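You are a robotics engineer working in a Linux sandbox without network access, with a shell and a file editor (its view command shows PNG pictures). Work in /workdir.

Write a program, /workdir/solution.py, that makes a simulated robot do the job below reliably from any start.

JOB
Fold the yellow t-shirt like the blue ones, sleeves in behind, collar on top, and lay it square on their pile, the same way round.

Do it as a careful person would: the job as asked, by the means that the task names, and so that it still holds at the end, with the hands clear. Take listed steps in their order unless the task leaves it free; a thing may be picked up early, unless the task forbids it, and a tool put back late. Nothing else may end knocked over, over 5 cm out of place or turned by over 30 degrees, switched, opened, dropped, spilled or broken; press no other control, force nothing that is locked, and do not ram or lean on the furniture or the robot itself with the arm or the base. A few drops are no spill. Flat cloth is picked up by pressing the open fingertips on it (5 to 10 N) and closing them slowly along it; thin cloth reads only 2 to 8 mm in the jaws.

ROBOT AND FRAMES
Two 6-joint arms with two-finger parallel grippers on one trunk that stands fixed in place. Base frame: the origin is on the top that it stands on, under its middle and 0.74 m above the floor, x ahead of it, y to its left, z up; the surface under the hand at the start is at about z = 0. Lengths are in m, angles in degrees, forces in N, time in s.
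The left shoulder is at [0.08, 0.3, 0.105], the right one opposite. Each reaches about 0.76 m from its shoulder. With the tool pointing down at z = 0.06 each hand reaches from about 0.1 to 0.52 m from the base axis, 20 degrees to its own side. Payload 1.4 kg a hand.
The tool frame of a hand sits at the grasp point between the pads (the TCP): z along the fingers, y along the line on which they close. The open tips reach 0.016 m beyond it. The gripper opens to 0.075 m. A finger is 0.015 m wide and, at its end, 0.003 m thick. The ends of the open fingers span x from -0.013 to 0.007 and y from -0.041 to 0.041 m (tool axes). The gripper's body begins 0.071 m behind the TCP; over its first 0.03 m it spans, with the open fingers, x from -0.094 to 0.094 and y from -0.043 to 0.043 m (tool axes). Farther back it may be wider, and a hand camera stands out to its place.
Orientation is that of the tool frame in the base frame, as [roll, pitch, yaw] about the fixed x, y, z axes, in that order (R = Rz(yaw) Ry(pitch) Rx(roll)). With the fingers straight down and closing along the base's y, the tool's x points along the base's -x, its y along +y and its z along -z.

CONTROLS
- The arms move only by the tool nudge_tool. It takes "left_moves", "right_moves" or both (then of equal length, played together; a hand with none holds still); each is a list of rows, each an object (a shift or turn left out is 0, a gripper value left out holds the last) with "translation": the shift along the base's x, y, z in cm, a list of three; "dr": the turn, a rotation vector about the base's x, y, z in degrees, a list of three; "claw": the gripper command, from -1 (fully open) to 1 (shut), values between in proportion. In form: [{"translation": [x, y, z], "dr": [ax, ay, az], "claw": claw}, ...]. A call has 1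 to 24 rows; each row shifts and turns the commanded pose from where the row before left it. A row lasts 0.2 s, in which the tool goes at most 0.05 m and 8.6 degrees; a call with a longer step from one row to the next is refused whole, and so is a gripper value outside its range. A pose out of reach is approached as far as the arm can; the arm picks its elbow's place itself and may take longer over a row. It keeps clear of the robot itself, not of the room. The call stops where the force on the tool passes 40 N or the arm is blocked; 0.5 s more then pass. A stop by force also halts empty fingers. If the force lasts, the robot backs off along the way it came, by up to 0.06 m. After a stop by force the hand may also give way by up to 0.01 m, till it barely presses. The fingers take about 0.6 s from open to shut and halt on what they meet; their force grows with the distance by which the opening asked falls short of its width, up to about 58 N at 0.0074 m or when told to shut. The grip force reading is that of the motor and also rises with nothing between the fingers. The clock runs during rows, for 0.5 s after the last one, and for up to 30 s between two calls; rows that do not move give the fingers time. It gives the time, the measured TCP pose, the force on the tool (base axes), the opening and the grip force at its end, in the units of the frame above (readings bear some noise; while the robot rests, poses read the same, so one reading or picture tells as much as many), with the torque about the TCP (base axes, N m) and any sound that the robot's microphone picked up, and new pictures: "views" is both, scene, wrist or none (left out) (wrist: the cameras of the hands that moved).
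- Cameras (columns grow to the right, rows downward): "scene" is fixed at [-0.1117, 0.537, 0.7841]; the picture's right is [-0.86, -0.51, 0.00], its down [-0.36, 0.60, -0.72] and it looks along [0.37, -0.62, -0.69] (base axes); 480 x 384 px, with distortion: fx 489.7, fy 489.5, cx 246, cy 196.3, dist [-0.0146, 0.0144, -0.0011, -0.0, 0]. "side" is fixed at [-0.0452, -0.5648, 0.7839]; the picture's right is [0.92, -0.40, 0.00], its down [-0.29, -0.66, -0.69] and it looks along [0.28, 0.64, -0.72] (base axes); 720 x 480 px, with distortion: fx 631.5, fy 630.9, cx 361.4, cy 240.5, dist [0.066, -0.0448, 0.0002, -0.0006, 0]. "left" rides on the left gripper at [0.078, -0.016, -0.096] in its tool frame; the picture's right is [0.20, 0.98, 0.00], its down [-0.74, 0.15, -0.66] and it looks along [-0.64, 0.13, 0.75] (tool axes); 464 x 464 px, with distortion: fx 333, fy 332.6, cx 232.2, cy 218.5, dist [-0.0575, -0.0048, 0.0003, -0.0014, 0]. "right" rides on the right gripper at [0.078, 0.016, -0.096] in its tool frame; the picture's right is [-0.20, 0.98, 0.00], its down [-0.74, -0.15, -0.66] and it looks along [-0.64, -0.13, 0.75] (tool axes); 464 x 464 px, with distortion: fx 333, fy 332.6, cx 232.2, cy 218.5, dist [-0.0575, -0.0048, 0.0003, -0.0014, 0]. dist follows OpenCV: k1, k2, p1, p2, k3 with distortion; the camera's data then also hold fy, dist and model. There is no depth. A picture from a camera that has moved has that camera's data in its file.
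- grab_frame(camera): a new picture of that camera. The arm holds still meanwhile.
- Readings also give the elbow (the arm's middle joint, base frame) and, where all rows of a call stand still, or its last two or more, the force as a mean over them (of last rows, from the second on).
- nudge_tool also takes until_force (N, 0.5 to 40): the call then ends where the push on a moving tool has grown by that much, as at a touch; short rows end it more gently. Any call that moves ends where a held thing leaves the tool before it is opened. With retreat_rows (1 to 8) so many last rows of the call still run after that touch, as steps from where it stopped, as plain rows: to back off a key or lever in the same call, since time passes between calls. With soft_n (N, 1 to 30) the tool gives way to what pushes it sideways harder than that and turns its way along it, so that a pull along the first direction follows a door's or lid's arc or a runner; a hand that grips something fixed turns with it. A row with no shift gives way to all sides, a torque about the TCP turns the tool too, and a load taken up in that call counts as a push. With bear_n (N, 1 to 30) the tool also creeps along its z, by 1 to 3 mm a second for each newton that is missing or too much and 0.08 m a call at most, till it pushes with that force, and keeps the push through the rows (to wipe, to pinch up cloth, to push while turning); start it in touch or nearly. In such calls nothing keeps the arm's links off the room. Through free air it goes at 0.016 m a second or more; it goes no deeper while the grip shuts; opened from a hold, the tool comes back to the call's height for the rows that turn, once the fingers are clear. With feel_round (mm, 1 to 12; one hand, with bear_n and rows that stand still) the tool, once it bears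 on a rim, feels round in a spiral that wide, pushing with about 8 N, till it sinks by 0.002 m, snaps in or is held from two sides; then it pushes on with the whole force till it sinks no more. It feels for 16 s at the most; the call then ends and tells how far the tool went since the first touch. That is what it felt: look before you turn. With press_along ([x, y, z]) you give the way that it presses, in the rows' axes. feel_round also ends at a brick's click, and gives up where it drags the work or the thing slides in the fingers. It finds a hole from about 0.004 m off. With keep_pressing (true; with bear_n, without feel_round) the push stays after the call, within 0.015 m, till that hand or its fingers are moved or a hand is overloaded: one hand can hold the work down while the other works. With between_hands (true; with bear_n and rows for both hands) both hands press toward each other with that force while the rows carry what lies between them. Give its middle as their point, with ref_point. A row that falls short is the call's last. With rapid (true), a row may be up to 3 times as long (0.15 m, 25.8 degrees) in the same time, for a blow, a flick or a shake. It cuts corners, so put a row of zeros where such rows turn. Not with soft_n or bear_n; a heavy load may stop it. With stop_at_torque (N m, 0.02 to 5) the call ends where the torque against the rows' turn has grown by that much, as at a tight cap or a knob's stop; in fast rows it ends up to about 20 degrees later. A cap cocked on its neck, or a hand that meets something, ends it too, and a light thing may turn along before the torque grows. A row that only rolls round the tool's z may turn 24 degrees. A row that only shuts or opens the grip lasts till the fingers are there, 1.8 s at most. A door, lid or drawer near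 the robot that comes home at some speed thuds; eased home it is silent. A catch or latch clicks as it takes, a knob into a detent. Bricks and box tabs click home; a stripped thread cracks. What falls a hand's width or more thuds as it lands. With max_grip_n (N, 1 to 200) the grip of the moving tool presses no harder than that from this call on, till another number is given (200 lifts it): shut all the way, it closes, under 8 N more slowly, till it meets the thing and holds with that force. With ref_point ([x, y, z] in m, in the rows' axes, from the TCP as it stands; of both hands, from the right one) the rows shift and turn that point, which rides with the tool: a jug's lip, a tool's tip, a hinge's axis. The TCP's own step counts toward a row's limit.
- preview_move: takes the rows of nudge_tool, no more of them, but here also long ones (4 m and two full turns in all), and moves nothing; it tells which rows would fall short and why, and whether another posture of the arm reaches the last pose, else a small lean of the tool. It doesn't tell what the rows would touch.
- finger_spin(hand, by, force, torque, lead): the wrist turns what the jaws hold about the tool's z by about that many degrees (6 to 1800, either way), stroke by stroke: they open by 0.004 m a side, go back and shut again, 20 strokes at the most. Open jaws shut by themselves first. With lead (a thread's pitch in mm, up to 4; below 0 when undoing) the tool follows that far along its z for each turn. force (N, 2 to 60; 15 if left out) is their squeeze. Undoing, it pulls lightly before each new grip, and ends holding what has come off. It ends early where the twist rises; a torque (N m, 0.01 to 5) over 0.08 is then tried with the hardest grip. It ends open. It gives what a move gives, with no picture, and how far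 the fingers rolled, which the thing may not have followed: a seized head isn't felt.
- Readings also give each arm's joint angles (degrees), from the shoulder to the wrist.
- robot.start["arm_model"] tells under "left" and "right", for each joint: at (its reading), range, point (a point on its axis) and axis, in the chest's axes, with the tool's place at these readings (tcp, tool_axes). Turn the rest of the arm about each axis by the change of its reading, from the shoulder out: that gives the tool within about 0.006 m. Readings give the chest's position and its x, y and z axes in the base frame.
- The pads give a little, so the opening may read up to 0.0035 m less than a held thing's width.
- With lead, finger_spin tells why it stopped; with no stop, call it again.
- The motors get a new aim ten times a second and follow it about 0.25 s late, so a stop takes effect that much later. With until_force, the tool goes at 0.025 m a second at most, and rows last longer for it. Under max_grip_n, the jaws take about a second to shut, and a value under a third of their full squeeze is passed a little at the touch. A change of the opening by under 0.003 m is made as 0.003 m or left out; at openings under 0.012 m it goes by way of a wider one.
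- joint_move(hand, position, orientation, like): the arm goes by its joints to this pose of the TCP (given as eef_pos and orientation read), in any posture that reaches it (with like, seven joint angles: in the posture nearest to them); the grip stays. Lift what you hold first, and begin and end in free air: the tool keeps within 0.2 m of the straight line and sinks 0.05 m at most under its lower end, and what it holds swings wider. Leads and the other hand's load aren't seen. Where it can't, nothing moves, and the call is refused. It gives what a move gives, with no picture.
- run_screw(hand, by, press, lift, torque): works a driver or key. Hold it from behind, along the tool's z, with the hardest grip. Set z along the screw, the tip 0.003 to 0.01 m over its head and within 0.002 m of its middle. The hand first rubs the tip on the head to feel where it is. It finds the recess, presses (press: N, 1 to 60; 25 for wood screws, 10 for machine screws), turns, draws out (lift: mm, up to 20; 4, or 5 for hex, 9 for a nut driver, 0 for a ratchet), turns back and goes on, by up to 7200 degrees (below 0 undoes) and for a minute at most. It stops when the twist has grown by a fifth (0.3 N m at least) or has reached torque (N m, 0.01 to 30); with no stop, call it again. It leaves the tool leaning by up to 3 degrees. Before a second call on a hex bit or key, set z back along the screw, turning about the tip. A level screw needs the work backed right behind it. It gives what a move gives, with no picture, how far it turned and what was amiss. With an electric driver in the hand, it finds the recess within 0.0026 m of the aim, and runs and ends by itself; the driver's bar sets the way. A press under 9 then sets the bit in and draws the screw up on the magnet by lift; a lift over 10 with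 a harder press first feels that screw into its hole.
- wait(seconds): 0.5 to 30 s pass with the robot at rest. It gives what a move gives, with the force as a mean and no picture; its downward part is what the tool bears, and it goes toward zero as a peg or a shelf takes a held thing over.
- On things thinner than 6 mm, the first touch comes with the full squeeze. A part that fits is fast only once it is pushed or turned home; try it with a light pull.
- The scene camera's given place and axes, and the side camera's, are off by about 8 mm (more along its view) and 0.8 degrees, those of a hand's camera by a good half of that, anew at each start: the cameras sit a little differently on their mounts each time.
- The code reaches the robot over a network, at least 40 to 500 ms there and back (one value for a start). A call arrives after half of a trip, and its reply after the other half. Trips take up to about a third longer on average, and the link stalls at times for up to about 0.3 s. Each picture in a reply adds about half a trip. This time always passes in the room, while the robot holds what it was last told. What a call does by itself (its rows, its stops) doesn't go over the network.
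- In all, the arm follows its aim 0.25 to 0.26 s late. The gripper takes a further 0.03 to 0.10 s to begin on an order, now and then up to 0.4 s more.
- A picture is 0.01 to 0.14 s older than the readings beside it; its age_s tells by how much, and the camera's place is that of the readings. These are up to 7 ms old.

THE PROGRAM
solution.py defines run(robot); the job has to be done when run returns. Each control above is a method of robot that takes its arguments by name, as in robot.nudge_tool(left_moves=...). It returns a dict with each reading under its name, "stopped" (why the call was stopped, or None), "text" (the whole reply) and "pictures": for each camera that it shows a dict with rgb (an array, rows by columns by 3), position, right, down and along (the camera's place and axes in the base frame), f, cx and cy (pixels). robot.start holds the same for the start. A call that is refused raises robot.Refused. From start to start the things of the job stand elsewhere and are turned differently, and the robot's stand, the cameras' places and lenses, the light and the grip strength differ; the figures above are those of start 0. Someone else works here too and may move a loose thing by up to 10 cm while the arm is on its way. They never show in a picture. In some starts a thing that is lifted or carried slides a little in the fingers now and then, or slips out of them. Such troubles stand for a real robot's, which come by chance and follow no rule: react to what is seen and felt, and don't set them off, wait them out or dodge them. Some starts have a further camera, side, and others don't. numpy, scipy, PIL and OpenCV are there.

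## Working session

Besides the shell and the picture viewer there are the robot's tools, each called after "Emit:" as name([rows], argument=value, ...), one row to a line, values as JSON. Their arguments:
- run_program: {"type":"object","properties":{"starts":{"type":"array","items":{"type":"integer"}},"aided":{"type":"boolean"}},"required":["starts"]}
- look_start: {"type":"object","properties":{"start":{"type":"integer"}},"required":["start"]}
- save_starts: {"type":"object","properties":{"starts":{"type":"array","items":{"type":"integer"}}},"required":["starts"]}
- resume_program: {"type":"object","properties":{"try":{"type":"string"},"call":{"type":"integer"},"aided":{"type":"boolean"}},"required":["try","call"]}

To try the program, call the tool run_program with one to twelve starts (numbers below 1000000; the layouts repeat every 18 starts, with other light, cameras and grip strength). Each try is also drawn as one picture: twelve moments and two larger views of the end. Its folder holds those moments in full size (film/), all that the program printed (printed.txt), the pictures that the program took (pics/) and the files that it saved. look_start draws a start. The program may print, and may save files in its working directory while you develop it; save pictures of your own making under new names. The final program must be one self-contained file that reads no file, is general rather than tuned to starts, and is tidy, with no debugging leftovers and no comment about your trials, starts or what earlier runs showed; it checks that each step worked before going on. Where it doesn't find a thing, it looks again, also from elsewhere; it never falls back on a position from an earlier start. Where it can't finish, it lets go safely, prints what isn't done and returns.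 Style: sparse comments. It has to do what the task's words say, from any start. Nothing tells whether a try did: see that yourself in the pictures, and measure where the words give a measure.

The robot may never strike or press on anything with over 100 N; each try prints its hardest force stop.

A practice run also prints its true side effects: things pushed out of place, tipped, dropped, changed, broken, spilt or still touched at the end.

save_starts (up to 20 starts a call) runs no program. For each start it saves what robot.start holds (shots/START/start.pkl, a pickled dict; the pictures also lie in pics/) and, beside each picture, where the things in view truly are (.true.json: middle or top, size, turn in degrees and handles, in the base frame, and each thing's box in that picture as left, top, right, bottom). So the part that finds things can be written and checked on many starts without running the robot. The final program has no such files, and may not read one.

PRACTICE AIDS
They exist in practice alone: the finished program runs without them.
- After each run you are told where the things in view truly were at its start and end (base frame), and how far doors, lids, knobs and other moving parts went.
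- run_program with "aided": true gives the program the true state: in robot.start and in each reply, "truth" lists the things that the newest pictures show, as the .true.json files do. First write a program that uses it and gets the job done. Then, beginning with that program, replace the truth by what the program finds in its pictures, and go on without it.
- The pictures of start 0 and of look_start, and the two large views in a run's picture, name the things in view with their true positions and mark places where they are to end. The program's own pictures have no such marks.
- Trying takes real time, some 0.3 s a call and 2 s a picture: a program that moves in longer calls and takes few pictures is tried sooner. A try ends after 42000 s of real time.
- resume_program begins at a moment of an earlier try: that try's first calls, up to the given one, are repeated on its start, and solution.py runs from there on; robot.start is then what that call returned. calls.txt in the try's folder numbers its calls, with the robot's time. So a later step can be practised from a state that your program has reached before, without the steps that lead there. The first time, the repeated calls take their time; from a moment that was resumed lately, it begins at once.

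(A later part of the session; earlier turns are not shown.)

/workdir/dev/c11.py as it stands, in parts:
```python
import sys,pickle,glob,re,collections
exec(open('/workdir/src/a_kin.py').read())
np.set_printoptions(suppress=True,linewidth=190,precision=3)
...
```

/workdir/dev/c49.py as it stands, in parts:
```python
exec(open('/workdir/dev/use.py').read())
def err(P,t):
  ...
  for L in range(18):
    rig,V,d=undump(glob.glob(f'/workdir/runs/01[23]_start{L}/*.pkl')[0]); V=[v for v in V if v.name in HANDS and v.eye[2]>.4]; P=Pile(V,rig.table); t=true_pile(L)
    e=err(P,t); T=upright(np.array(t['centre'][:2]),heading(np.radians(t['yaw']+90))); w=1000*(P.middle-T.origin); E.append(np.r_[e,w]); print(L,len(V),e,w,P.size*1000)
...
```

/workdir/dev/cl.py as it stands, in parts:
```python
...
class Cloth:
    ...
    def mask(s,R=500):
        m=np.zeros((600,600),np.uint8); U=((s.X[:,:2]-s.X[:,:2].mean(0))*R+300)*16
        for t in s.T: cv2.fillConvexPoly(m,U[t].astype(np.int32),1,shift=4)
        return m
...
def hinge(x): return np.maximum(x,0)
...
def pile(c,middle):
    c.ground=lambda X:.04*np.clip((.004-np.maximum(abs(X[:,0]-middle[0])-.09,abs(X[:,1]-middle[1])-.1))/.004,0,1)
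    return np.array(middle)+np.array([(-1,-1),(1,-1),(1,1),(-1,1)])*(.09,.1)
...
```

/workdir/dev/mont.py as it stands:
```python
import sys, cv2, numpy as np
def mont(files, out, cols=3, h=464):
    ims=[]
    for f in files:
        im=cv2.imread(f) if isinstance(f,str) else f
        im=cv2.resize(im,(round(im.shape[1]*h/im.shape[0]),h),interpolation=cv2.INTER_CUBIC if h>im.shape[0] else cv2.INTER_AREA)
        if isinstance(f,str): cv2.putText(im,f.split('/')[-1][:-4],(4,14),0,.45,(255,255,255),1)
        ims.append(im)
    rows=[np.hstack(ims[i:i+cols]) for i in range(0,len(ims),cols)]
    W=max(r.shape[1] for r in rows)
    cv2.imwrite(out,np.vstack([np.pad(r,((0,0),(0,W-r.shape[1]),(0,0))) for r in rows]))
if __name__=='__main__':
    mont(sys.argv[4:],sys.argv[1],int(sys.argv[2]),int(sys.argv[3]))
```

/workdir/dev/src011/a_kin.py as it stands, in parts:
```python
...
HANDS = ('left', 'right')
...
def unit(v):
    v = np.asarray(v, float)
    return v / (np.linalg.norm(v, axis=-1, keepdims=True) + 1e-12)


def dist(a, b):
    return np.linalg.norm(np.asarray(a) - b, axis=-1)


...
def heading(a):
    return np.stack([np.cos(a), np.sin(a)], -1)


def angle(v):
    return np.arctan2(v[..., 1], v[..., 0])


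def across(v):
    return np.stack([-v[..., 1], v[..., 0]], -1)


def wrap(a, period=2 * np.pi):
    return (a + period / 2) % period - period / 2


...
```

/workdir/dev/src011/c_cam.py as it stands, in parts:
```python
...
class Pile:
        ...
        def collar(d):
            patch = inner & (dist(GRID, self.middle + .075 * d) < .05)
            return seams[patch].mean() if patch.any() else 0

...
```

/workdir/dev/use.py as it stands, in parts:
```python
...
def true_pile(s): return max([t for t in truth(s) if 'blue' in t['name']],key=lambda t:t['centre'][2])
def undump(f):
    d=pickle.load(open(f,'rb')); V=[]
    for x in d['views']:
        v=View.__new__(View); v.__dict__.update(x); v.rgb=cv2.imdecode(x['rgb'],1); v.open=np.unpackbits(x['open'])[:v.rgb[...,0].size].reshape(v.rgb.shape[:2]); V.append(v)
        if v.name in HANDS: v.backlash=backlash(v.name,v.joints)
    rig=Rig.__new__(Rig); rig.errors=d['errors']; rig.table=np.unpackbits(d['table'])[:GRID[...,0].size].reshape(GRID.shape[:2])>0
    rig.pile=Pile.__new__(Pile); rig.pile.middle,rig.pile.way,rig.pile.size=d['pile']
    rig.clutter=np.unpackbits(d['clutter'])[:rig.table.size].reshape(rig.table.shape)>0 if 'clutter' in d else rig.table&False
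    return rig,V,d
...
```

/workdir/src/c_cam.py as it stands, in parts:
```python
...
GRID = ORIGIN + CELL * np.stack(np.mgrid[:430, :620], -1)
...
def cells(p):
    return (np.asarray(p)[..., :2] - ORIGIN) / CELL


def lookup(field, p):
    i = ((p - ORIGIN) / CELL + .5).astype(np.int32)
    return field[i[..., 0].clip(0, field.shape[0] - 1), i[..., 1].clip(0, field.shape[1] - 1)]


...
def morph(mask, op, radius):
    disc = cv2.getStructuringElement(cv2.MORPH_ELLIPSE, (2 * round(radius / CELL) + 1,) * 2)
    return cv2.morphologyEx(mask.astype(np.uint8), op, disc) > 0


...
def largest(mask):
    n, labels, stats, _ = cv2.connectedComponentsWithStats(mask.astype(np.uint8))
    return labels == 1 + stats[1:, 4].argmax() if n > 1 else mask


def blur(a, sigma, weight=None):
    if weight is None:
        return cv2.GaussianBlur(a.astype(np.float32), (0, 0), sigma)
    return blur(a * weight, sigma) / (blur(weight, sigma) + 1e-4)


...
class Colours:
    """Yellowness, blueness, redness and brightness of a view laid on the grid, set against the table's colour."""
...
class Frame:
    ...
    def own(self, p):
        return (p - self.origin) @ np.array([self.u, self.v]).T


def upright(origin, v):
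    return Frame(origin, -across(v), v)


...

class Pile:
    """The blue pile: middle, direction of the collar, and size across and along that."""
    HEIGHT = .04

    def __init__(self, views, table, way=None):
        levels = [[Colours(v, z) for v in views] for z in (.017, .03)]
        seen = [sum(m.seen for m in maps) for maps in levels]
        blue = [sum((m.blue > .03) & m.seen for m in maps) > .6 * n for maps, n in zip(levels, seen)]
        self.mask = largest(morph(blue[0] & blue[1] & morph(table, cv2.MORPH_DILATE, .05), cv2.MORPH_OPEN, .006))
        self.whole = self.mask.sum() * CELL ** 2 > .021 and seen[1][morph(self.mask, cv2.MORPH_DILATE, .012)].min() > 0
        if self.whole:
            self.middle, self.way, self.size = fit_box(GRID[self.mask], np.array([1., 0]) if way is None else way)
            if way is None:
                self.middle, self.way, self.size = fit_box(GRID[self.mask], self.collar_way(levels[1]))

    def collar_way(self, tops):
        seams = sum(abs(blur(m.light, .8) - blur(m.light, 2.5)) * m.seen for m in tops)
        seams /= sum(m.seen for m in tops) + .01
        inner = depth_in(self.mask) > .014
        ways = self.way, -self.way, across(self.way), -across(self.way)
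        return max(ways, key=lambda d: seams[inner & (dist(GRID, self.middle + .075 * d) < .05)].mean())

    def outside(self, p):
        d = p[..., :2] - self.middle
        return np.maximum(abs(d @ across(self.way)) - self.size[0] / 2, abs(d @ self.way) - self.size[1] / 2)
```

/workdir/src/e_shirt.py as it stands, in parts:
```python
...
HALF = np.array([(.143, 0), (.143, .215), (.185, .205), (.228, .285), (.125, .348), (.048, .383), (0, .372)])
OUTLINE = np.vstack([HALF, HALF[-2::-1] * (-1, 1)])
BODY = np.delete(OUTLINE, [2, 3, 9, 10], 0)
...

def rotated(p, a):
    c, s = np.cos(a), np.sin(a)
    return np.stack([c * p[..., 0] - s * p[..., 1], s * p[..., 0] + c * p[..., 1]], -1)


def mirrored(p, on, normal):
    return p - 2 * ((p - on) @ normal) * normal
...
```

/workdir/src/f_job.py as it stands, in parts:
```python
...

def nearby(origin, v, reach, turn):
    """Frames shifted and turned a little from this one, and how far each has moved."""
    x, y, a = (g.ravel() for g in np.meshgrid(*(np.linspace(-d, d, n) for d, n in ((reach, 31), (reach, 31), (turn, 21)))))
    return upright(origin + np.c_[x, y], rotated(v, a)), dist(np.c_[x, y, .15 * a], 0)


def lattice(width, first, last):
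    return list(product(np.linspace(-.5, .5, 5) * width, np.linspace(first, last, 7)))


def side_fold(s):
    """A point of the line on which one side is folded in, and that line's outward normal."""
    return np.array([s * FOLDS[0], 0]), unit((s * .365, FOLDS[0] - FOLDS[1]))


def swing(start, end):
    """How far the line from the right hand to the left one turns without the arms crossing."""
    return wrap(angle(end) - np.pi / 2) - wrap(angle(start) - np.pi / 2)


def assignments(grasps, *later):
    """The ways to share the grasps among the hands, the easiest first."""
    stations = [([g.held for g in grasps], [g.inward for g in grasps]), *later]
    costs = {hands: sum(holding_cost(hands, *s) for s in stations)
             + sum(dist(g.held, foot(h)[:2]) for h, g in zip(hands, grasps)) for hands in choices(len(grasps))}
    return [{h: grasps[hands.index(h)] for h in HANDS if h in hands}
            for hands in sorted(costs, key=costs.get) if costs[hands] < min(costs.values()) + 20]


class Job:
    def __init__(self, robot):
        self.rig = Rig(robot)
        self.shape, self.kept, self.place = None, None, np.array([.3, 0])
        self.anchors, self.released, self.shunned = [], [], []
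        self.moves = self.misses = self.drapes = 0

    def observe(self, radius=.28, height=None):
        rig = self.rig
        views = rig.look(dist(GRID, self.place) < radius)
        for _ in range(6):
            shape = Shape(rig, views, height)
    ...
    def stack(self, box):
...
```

View /workdir/v/a.png

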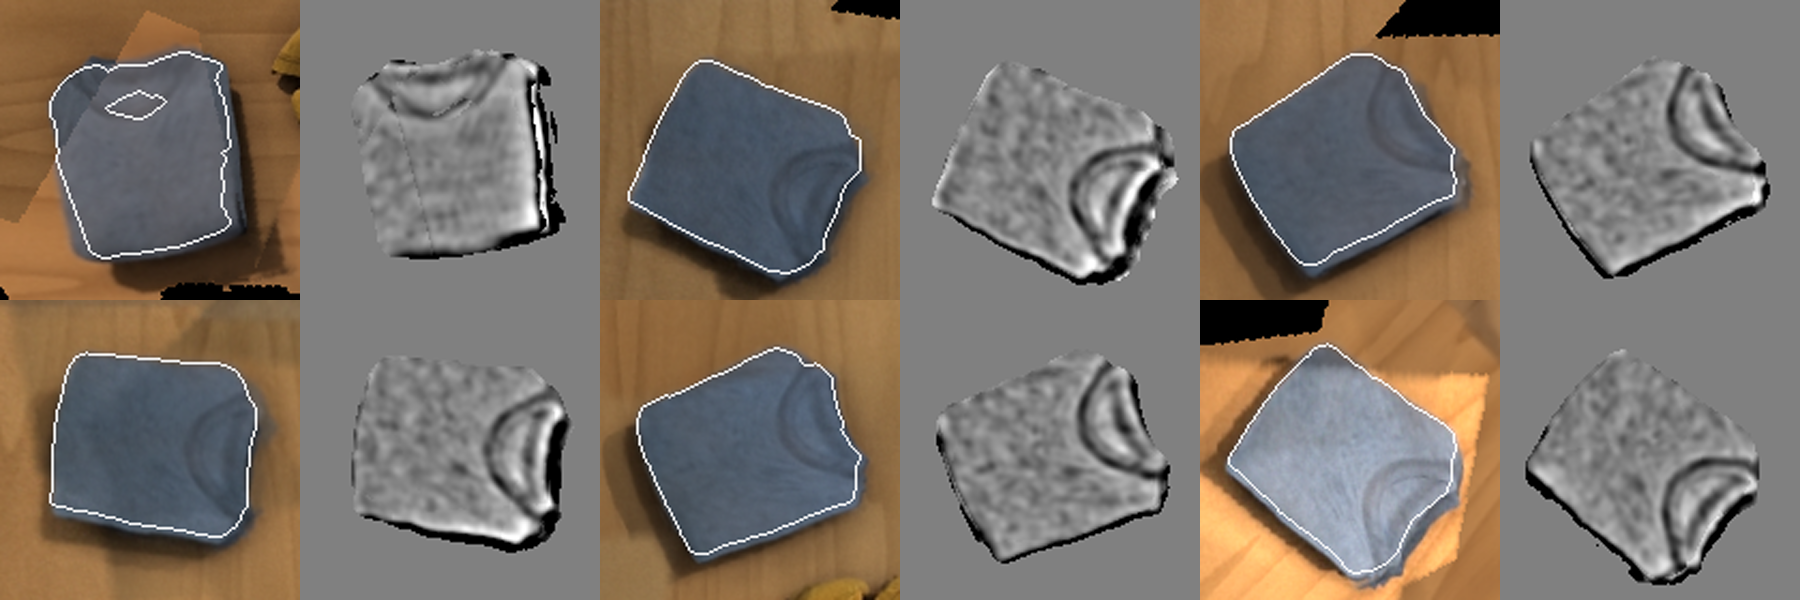

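```bash
cd /workdir; python3 - <<'E'
exec(open('/workdir/dev/use.py').read())
G=.0005*np.stack(np.mgrid[-240:240,-240:240],-1)[...,::-1]*(1,-1); out=[]
for z in (.034,.04):
  S=[];K=[]
  for L in range(18):
    if L==14: continue
    rig,V,d=undump(glob.glob(f'/workdir/runs/01[23]_start{L}/*.pkl')[0]); V=[v for v in V if v.name in HANDS and v.eye[2]>.4]; P=Pile(V,rig.table); t=true_pile(L); c=np.array(t['centre'][:2])
    M=[Colours(v,z) for v in V]; blue=[(m.blue>.0)&m.seen for m in M]
    band=sum((blur(m.light,1,k)-blur(m.light,5,k))*k for m,k in zip(M,blue))/(sum(blue)+.01); fr=(sum(blue)/(sum(m.seen for m in M)+1e-3)).astype(np.float32)
    w=heading(np.radians(t['yaw']+90)); best=None
    def cut(f,o): Q=cells(o+G[...,:1]*-across(w)+G[...,1:]*w).astype(np.float32); return cv2.remap(f.astype(np.float32),Q[...,1],Q[...,0],1)
    o=c
    if S:
        ref=np.mean(S,0)[20:200,100:380]; r=cv2.matchTemplate(cut(band,c).clip(-.08,.08)[:240,70:410],ref[:,:].astype(np.float32)*(np.mean(K,0)[20:200,100:380]>.99).astype(np.float32),cv2.TM_CCORR); i,j=np.unravel_index(r.argmax(),r.shape); dd=np.array([j-30,-(i-20)])*.0005; o=c+dd[0]*-across(w)+dd[1]*w; D.append(dd)
    else: D=[np.zeros(2)]
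    S.append(cut(band,o).clip(-.08,.08)); K.append(cut(fr,o))
  print(np.mean(D,0),np.std(D,0))
  a=np.clip(128+1500*np.mean(S,0),0,255).astype(np.uint8); a=cv2.cvtColor(a,cv2.COLOR_GRAY2BGR)
  for th,col in ((.5,(0,0,255)),(.9,(0,255,255))): cv2.drawContours(a,cv2.findContours((np.mean(K,0)>th).astype(np.uint8),0,1)[0],-1,col,1)
  a=cv2.resize(a,None,fx=1.5,fy=1.5)
  for k in range(-5,6): p=360+k*60; a[p,::4]=(255,0,0); a[::4,p]=(255,0,0)
  out.append(a)
cv2.imwrite('v/a.png',np.hstack(out))
E
```

```text
[ 0.    -0.002] [0.006 0.004]
[ 0.001 -0.001] [0.005 0.004]
```

View /workdir/v/a.png

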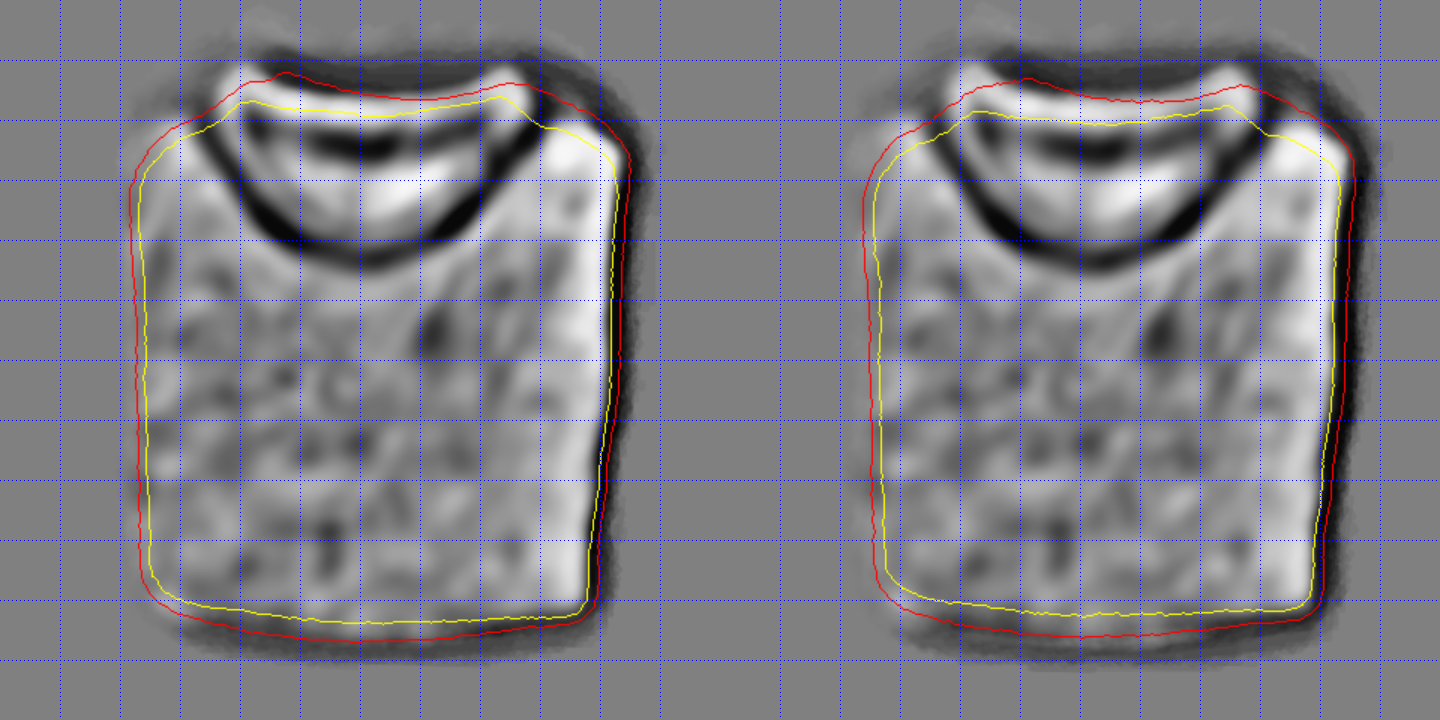

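```bash
cd /workdir; cp -r src dev/src016
python3 - <<'E'
import re
s=open('src/c_cam.py').read()
i=s.index('class Pile:')
s=s[:i]+'''def nearby(origin, v, reach, turn):
    """Frames shifted and turned a little from this one, and how far each has moved."""
    x, y, a = (g.ravel() for g in np.meshgrid(*(np.linspace(-d, d, n) for d, n in ((reach, 31), (reach, 31), (turn, 21)))))
    return upright(origin + np.c_[x, y], rotated(v, a)), dist(np.c_[x, y, .15 * a], 0)


def symmetric(half):
    return np.vstack([half, half[-2::-1] * (-1, 1)])


def along(polygon, step):
    ends = np.vstack([polygon, polygon[:1]])
    run = np.r_[0, np.cumsum(dist(ends[1:], ends[:-1]))]
    return np.stack([np.interp(np.arange(0, run[-1], step), run, c) for c in ends.T], -1)


def folded_pattern():
    """Places on a folded t-shirt that look bright or dark: either side of its edge and of its collar's seam."""
    edge = along(symmetric(np.array([(.073, -.086), (.081, .068), (.057, .079), (.045, .095), (0, .088)])), .013)
    seam = symmetric(np.array([(.05, .068), (.042, .056), (.033, .046), (.023, .039), (.012, .034), (0, .033)]))
    inward = unit((0, .085) - seam)
    parts = ((.94 * edge, 1), (1.06 * edge, -1), (.6 * edge[::2], .7), (seam, -4), (seam + .01 * inward, 2),
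             (seam - .01 * inward, 2))
    return np.vstack([np.c_[points, np.full(len(points), weight)] for points, weight in parts])


class Pile:
    """The blue pile, by the middle of its top t-shirt and the direction of that one's collar."""
    HEIGHT, SIZE, PATTERN = .04, np.array([.18, .199]), folded_pattern()

    def __init__(self, views, table, before=None):
        maps = [Colours(v, .036) for v in views]
        blue = [(m.blue > -.04) & m.seen for m in maps]
        bare = sum((m.blue < -.15) & (m.yellow < .15) & m.seen for m in maps)
        seen = sum(m.seen for m in maps)
        relief = sum((blur(m.light, 1, k) - blur(m.light, 5, k)).clip(-.05, .05) * k for m, k in zip(maps, blue))
        relief = (20 * relief - bare) / (seen + .3)
        self.mask = (sum((m.blue > .03) & m.seen for m in maps) > .6 * seen) & morph(table, cv2.MORPH_DILATE, .05)
        self.mask = largest(morph(self.mask, cv2.MORPH_OPEN, .008))

        def search(middle, way, reach, turn):
            frames, _ = nearby(middle, way, reach, turn)
            field = blur(relief, max(.6, 14 * reach))
            score = sum(weight * lookup(field, frames(p)) for *p, weight in self.PATTERN) / len(self.PATTERN)
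            if before:
                score -= .8 * dist(frames.origin, before.middle) + .1 * dist(frames.v, before.way)
            return score.max(), frames.origin[score.argmax()], frames.v[score.argmax()]

        if before:
            found = [search(before.middle, before.way, *span) for span in ((.03, .2), (.12, .6))]
        else:
            middle = GRID[self.mask if self.mask.any() else table].mean(0)
            found = [search(middle, heading(a), .04, .4) for a in np.arange(8) * np.pi / 4]
        self.score, self.middle, self.way = max((search(*f[1:], .01, .06) for f in found), key=lambda f: f[0])
        self.frame = upright(self.middle, self.way)
        self.shown = ((sum(blue) + bare)[self.outside(GRID) < .01] > 0).mean()

    def outside(self, p):
        d = abs(self.frame.own(p[..., :2])) - self.SIZE / 2
        return dist(hinge(d), 0) + np.minimum(d.max(-1), 0)
'''
open('src/c_cam.py','w').write(s)
s=open('src/e_shirt.py').read()
s=re.sub(r'def along\(.*?\n\n\n','',s,1,re.S); s=re.sub(r'def rotated\(.*?\n\n\n','',s,1,re.S)
s=s.replace("OUTLINE = np.vstack([HALF, HALF[-2::-1] * (-1, 1)])","OUTLINE = symmetric(HALF)")
open('src/e_shirt.py','w').write(s)
s=open('src/a_kin.py').read()
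s=s.replace('''def wrap(a,''','''def rotated(p, a):
    c, s = np.cos(a), np.sin(a)
    return np.stack([c * p[..., 0] - s * p[..., 1], s * p[..., 0] + c * p[..., 1]], -1)


def wrap(a,''')
open('src/a_kin.py','w').write(s)
s=open('src/f_job.py').read()
s=re.sub(r'def nearby\(.*?\n\n\n','',s,1,re.S)
open('src/f_job.py','w').write(s)
s=open('dev/use.py').read()
s=s.replace("rig.pile.middle,rig.pile.way,rig.pile.size=d['pile']","rig.pile.middle,rig.pile.way=d['pile'][:2]; rig.pile.frame=upright(*d['pile'][:2])")
open('dev/use.py','w').write(s)
E
cat > dev/c49.py <<'E'
exec(open('/workdir/dev/use.py').read())
from multiprocessing import Pool
def err(P,t):
    T=upright(np.array(t['centre'][:2]),heading(np.radians(t['yaw']+90))); return np.r_[1000*T.own(P.middle),np.degrees(wrap(angle(P.way)-angle(T.v)))]
def first(L):
    rig,V,d=undump(glob.glob(f'/workdir/runs/01[23]_start{L}/*.pkl')[0]); V=[v for v in V if v.name in HANDS and v.eye[2]>.4]; t0=time.time(); P=Pile(V,rig.table)
    return np.r_[err(P,true_pile(L)),100*P.score,100*P.shown,time.time()-t0]
def track(D):
    out=D.split('start')[1]+': '; P=None; T=true_pile(int(D.split('start')[1])%18)
    for n in range(len(glob.glob(D+'/step*.pkl'))):
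        rig,V,d=undump(f'{D}/step{n}.pkl'); B=[x for x in d['all'] or [] if 'blue' in x['name'] and x['centre'][2]>.02]; T=B[0] if B else T
        N=Pile(V,rig.table,P or rig.pile); P=N if N.shown>.5 or P is None else P
        out+='%d(%.0f %.0f %.0f s%.0f v%.0f)%s '%(n,*err(N,T),100*N.score,100*N.shown,'' if B else '?')
    return out
if __name__=='__main__':
  np.set_printoptions(precision=1)
  if len(sys.argv)<2:
    E=np.array(Pool(2).map(first,range(18))); print(E); print(np.mean(E,0),np.std(E,0))
  else: print('\n'.join(Pool(2).map(track,sorted(glob.glob(f'/workdir/runs/{sys.argv[1]}_start*')))))
E
export OMP_NUM_THREADS=1 OPENBLAS_NUM_THREADS=1; python3 dev/c49.py; python3 dev/c49.py 016
```

```text
[[  2.5   3.   -0.1  65.1  99.9   0.9]
 [  7.3  -0.9   0.9  63.3 100.    1. ]
 [  6.    2.9   0.8  68.7  99.7   0.9]
 [ -4.8  -7.7  -0.9  64.8 100.    0.9]
 [ -0.8   3.8   0.7  65.2  99.5   0.9]
 [ 11.3   3.8   1.2  63.3  99.    0.9]
 [  1.5   2.8   2.3  60.7  99.5   0.9]
 [  6.7  -6.1   0.6  60.   99.    0.9]
 [  5.1  -2.2   0.4  67.7  98.9   0.9]
 [ -3.   -2.5  -0.4  65.3 100.    0.9]
 [ 16.9   2.9   0.8  63.1 100.    0.9]
 [  6.8   4.7  -0.7  66.1 100.    0.9]
 [ -3.1   3.6  -0.3  66.9 100.    0.9]
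 [  6.3  -1.9   1.   62.6  99.5   0.9]
 [ -0.6  -0.2   0.5  42.8  99.4   1. ]
 [ -0.5  -0.9   0.4  63.7  99.8   0.9]
 [  9.9  -0.6   0.8  69.1  99.6   0.9]
 [ -4.1   2.6  -0.6  61.7  99.9   0.9]]
[ 3.5  0.4  0.4 63.3 99.7  0.9] [5.8 3.4 0.8 5.6 0.4 0. ]
180: 0(3 4 -0 s67 v100)? 1(3 4 -0 s66 v99) 2(2 5 -0 s58 v100) 3(3 4 -0 s50 v77) 4(2 6 -0 s69 v100) 5(4 5 0 s57 v92) 6(1 5 0 s68 v97) 7(3 5 0 s70 v100) 8(1 5 0 s46 v80) 9(-23 28 -0 s8 v27) 10(-0 6 -1 s24 v50) 11(-26 7 -4 s3 v13) 12(0 5 -1 s52 v96) 13(-29 29 -1 s1 v10)? 14(-8 9 0 s5 v18)? 15(-8 12 -0 s5 v22)? 16(-19 2 -11 s20 v56)? 17(-26 5 -18 s37 v75)? 18(-30 6 -18 s51 v92)? 19(-25 6 -17 s46 v92)? 20(-25 6 -17 s50 v92)? 
182: 0(3 -2 0 s65 v100) 1(9 -2 2 s66 v100) 2(7 -2 2 s69 v98) 3(6 -5 -2 s13 v35) 4(1 -3 -3 s43 v74) 5(7 -3 -1 s37 v86) 6(1 -9 2 s11 v32) 7(7 -4 1 s22 v55) 8(7 -2 2 s25 v62) 9(7 -2 2 s26 v61) 10(6 -3 1 s66 v96) 11(4 -0 -0 s63 v92) 12(31 12 -2 s4 v38) 13(37 -18 -10 s7 v36)? 14(6 -44 -3 s6 v37) 15(5 -1 -0 s45 v100) 16(8 -1 1 s66 v100) 17(4 -1 0 s20 v44) 18(2 -2 -0 s23 v29) 
185: 0(11 4 -1 s64 v99) 1(10 6 -1 s60 v95) 2(12 5 0 s66 v98) 3(9 6 -1 s55 v98) 4(13 6 -1 s68 v99) 5(8 6 -1 s49 v97) 6(7 4 -3 s21 v64) 7(12 5 0 s67 v100) 8(11 6 0 s67 v98) 9(10 7 -1 s48 v97) 10(11 6 0 s67 v100) 11(12 5 0 s67 v100) 12(13 7 0 s65 v100) 13(14 6 0 s67 v98) 14(11 6 0 s66 v98) 15(11 6 0 s59 v100) 16(11 6 0 s67 v98) 
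188: 0(5 -1 1 s63 v99) 1(6 -1 1 s62 v82) 2(7 -0 1 s61 v91) 3(7 -1 1 s67 v96) 4(4 -1 1 s50 v88) 5(5 -1 1 s21 v58) 6(4 -4 -0 s24 v57) 7(7 -4 -0 s14 v53)? 8(6 -1 1 s58 v86) 9(4 -2 1 s59 v88) 10(2 -1 1 s59 v90) 11(8 7 0 s12 v46) 12(7 -27 -2 s10 v50) 13(9 -34 -11 s10 v53) 14(5 -3 1 s62 v88) 15(7 -1 1 s59 v85)? 16(5 -2 1 s67 v95)? 
193: 0(4 2 -1 s48 v90)? 1(5 1 -0 s51 v63)? 2(4 2 -1 s40 v51) 3(8 1 3 s38 v68) 4(6 5 2 s41 v59) 5(7 1 1 s37 v58) 6(6 -0 1 s22 v37) 7(7 2 1 s45 v70) 8(5 0 0 s30 v50) 9(6 2 1 s33 v47) 10(8 3 1 s4 v6)? 11(-5 -10 3 s9 v50) 12(6 -8 2 s13 v44) 
196: 0(7 -1 0 s69 v100) 1(9 -0 2 s68 v100) 2(6 -1 -0 s66 v100)? 3(8 -1 1 s68 v100)? 4(6 -1 -0 s68 v98) 5(6 -1 -0 s73 v99)? 6(8 -1 -0 s64 v92)? 7(7 -2 0 s44 v81) 8(7 -2 1 s58 v91)? 9(7 -2 1 s71 v98) 10(-4 -4 5 s72 v100)? 11(9 -1 2 s64 v99) 12(9 -1 2 s68 v99) 13(9 -1 2 s68 v99) 14(9 -1 2 s61 v83) 15(9 -1 2 s72 v95) 16(8 -1 1 s68 v99)? 17(9 -1 2 s68 v100) 18(9 -1 2 s72 v99)? 19(9 -0 2 s71 v100)? 
199: 0(6 -2 2 s56 v91) 1(7 -3 3 s54 v83)? 2(7 -2 3 s60 v90)? 3(7 -3 3 s60 v91)? 4(7 -1 3 s56 v86)? 5(9 -1 4 s49 v64)? 6(5 -2 1 s51 v78) 7(3 -3 0 s50 v81)? 8(4 -3 0 s54 v85) 9(7 -3 3 s63 v98)? 10(7 -3 3 s67 v98)? 11(11 -3 4 s44 v67)? 12(7 -2 3 s44 v72)? 13(5 -1 2 s45 v73)? 14(2 -3 0 s33 v63) 15(9 -1 3 s45 v74)? 16(7 -2 3 s53 v84)? 17(7 -2 3 s62 v90)? 
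202: 0(3 -0 2 s62 v89) 1(2 -0 2 s63 v93) 2(1 -1 2 s68 v100) 3(2 -0 2 s66 v97) 4(1 -1 1 s66 v100) 5(1 -1 1 s50 v74) 6(-1 2 1 s54 v91) 7(1 0 1 s55 v83)? 8(1 0 1 s62 v91) 9(1 0 1 s67 v100) 10(-3 -0 0 s64 v97) 11(11 2 -8 s8 v40)? 12(-13 3 -4 s6 v42)? 13(-7 1 -2 s7 v43)? 14(6 -3 1 s6 v47)? 15(32 14 -16 s10 v51)? 16(-2 -1 -1 s62 v96) 17(-0 -1 0 s66 v98) 
205: 0(12 -2 -0 s62 v100) 1(12 -2 -0 s63 v100)? 2(11 -2 0 s64 v100) 3(-7 -16 4 s54 v93)? 4(12 -4 0 s65 v95) 5(12 -4 -1 s58 v96)? 6(11 -3 -1 s54 v100) 7(12 -2 1 s65 v97) 8(11 -2 1 s61 v100) 9(10 -5 1 s64 v98)? 10(0 -6 4 s54 v98)? 11(4 -11 -1 s13 v39) 12(3 -14 -0 s13 v40) 13(15 -3 0 s56 v100)? 14(14 -3 0 s63 v100)? 15(14 -3 0 s65 v99)? 16(13 -2 1 s59 v100)? 17(13 -2 1 s65 v100)? 
208: 0(11 1 -0 s62 v98)? 1(11 -0 -0 s67 v100) 2(10 1 -1 s56 v80) 3(10 1 -1 s57 v80) 4(9 -0 -1 s59 v86) 5(9 -0 -1 s58 v87) 6(7 -1 -2 s51 v61) 7(16 7 -0 s15 v45) 8(8 -3 -1 s33 v70) 9(3 18 -5 s5 v31) 10(3 14 -5 s5 v30) 11(12 -5 0 s51 v80) 12(12 -4 1 s48 v80)? 13(12 -3 0 s67 v100)? 14(12 -4 1 s57 v98)? 15(13 -3 1 s55 v100) 
212: 0(-3 -7 86 s17 v47) 1(6 5 78 s22 v68)? 2(6 3 78 s1 v1)? 3(-1 7 83 s12 v29) 4(27 -5 84 s7 v26)? 5(-2 10 82 s12 v31)? 6(-2 7 83 s10 v17)? 7(27 -2 86 s8 v27)? 8(1 1 89 s9 v18)? 9(27 -4 87 s7 v25)? 10(-1 9 83 s14 v33)? 11(-2 6 85 s10 v19)? 12(28 -2 85 s8 v26)? 13(-2 9 83 s14 v32) 14(-0 5 85 s9 v16)? 
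215: 0(-3 5 -0 s61 v97) 1(-2 3 -0 s59 v81) 2(-5 5 -0 s62 v100) 3(-7 4 -0 s69 v100) 4(-5 5 -0 s69 v100) 5(-7 3 -1 s50 v91) 6(-4 4 -1 s64 v93) 7(-5 5 -0 s71 v97)? 8(-6 3 -0 s72 v100) 9(-6 3 -0 s61 v87) 10(-6 3 -0 s66 v99) 11(-6 5 1 s44 v49) 12(-3 6 -1 s30 v54) 13(-2 6 0 s30 v56) 14(-4 5 0 s53 v86) 15(-4 5 -0 s69 v100)? 16(-6 5 -0 s61 v99)? 17(-2 3 1 s68 v100)? <stdin>:67: DeprecationWarning: 'count' is passed as positional argument
<stdin>:79: DeprecationWarning: 'count' is passed as positional argument
```

```bash
cd /workdir && wc -l src/*.py && cat mk2.sh
```

```text
  141 src/a_kin.py
  227 src/b_plan.py
  336 src/c_cam.py
  265 src/d_rig.py
  190 src/e_shirt.py
  440 src/f_job.py
 1599 total
#!/bin/sh
cd /workdir; if [ $# -gt 0 ]; then cat src/[a-y]*.py dev/devlog.py "$@" > solution.py; else cat src/*.py > solution.py; fi; python3 -m py_compile solution.py
```

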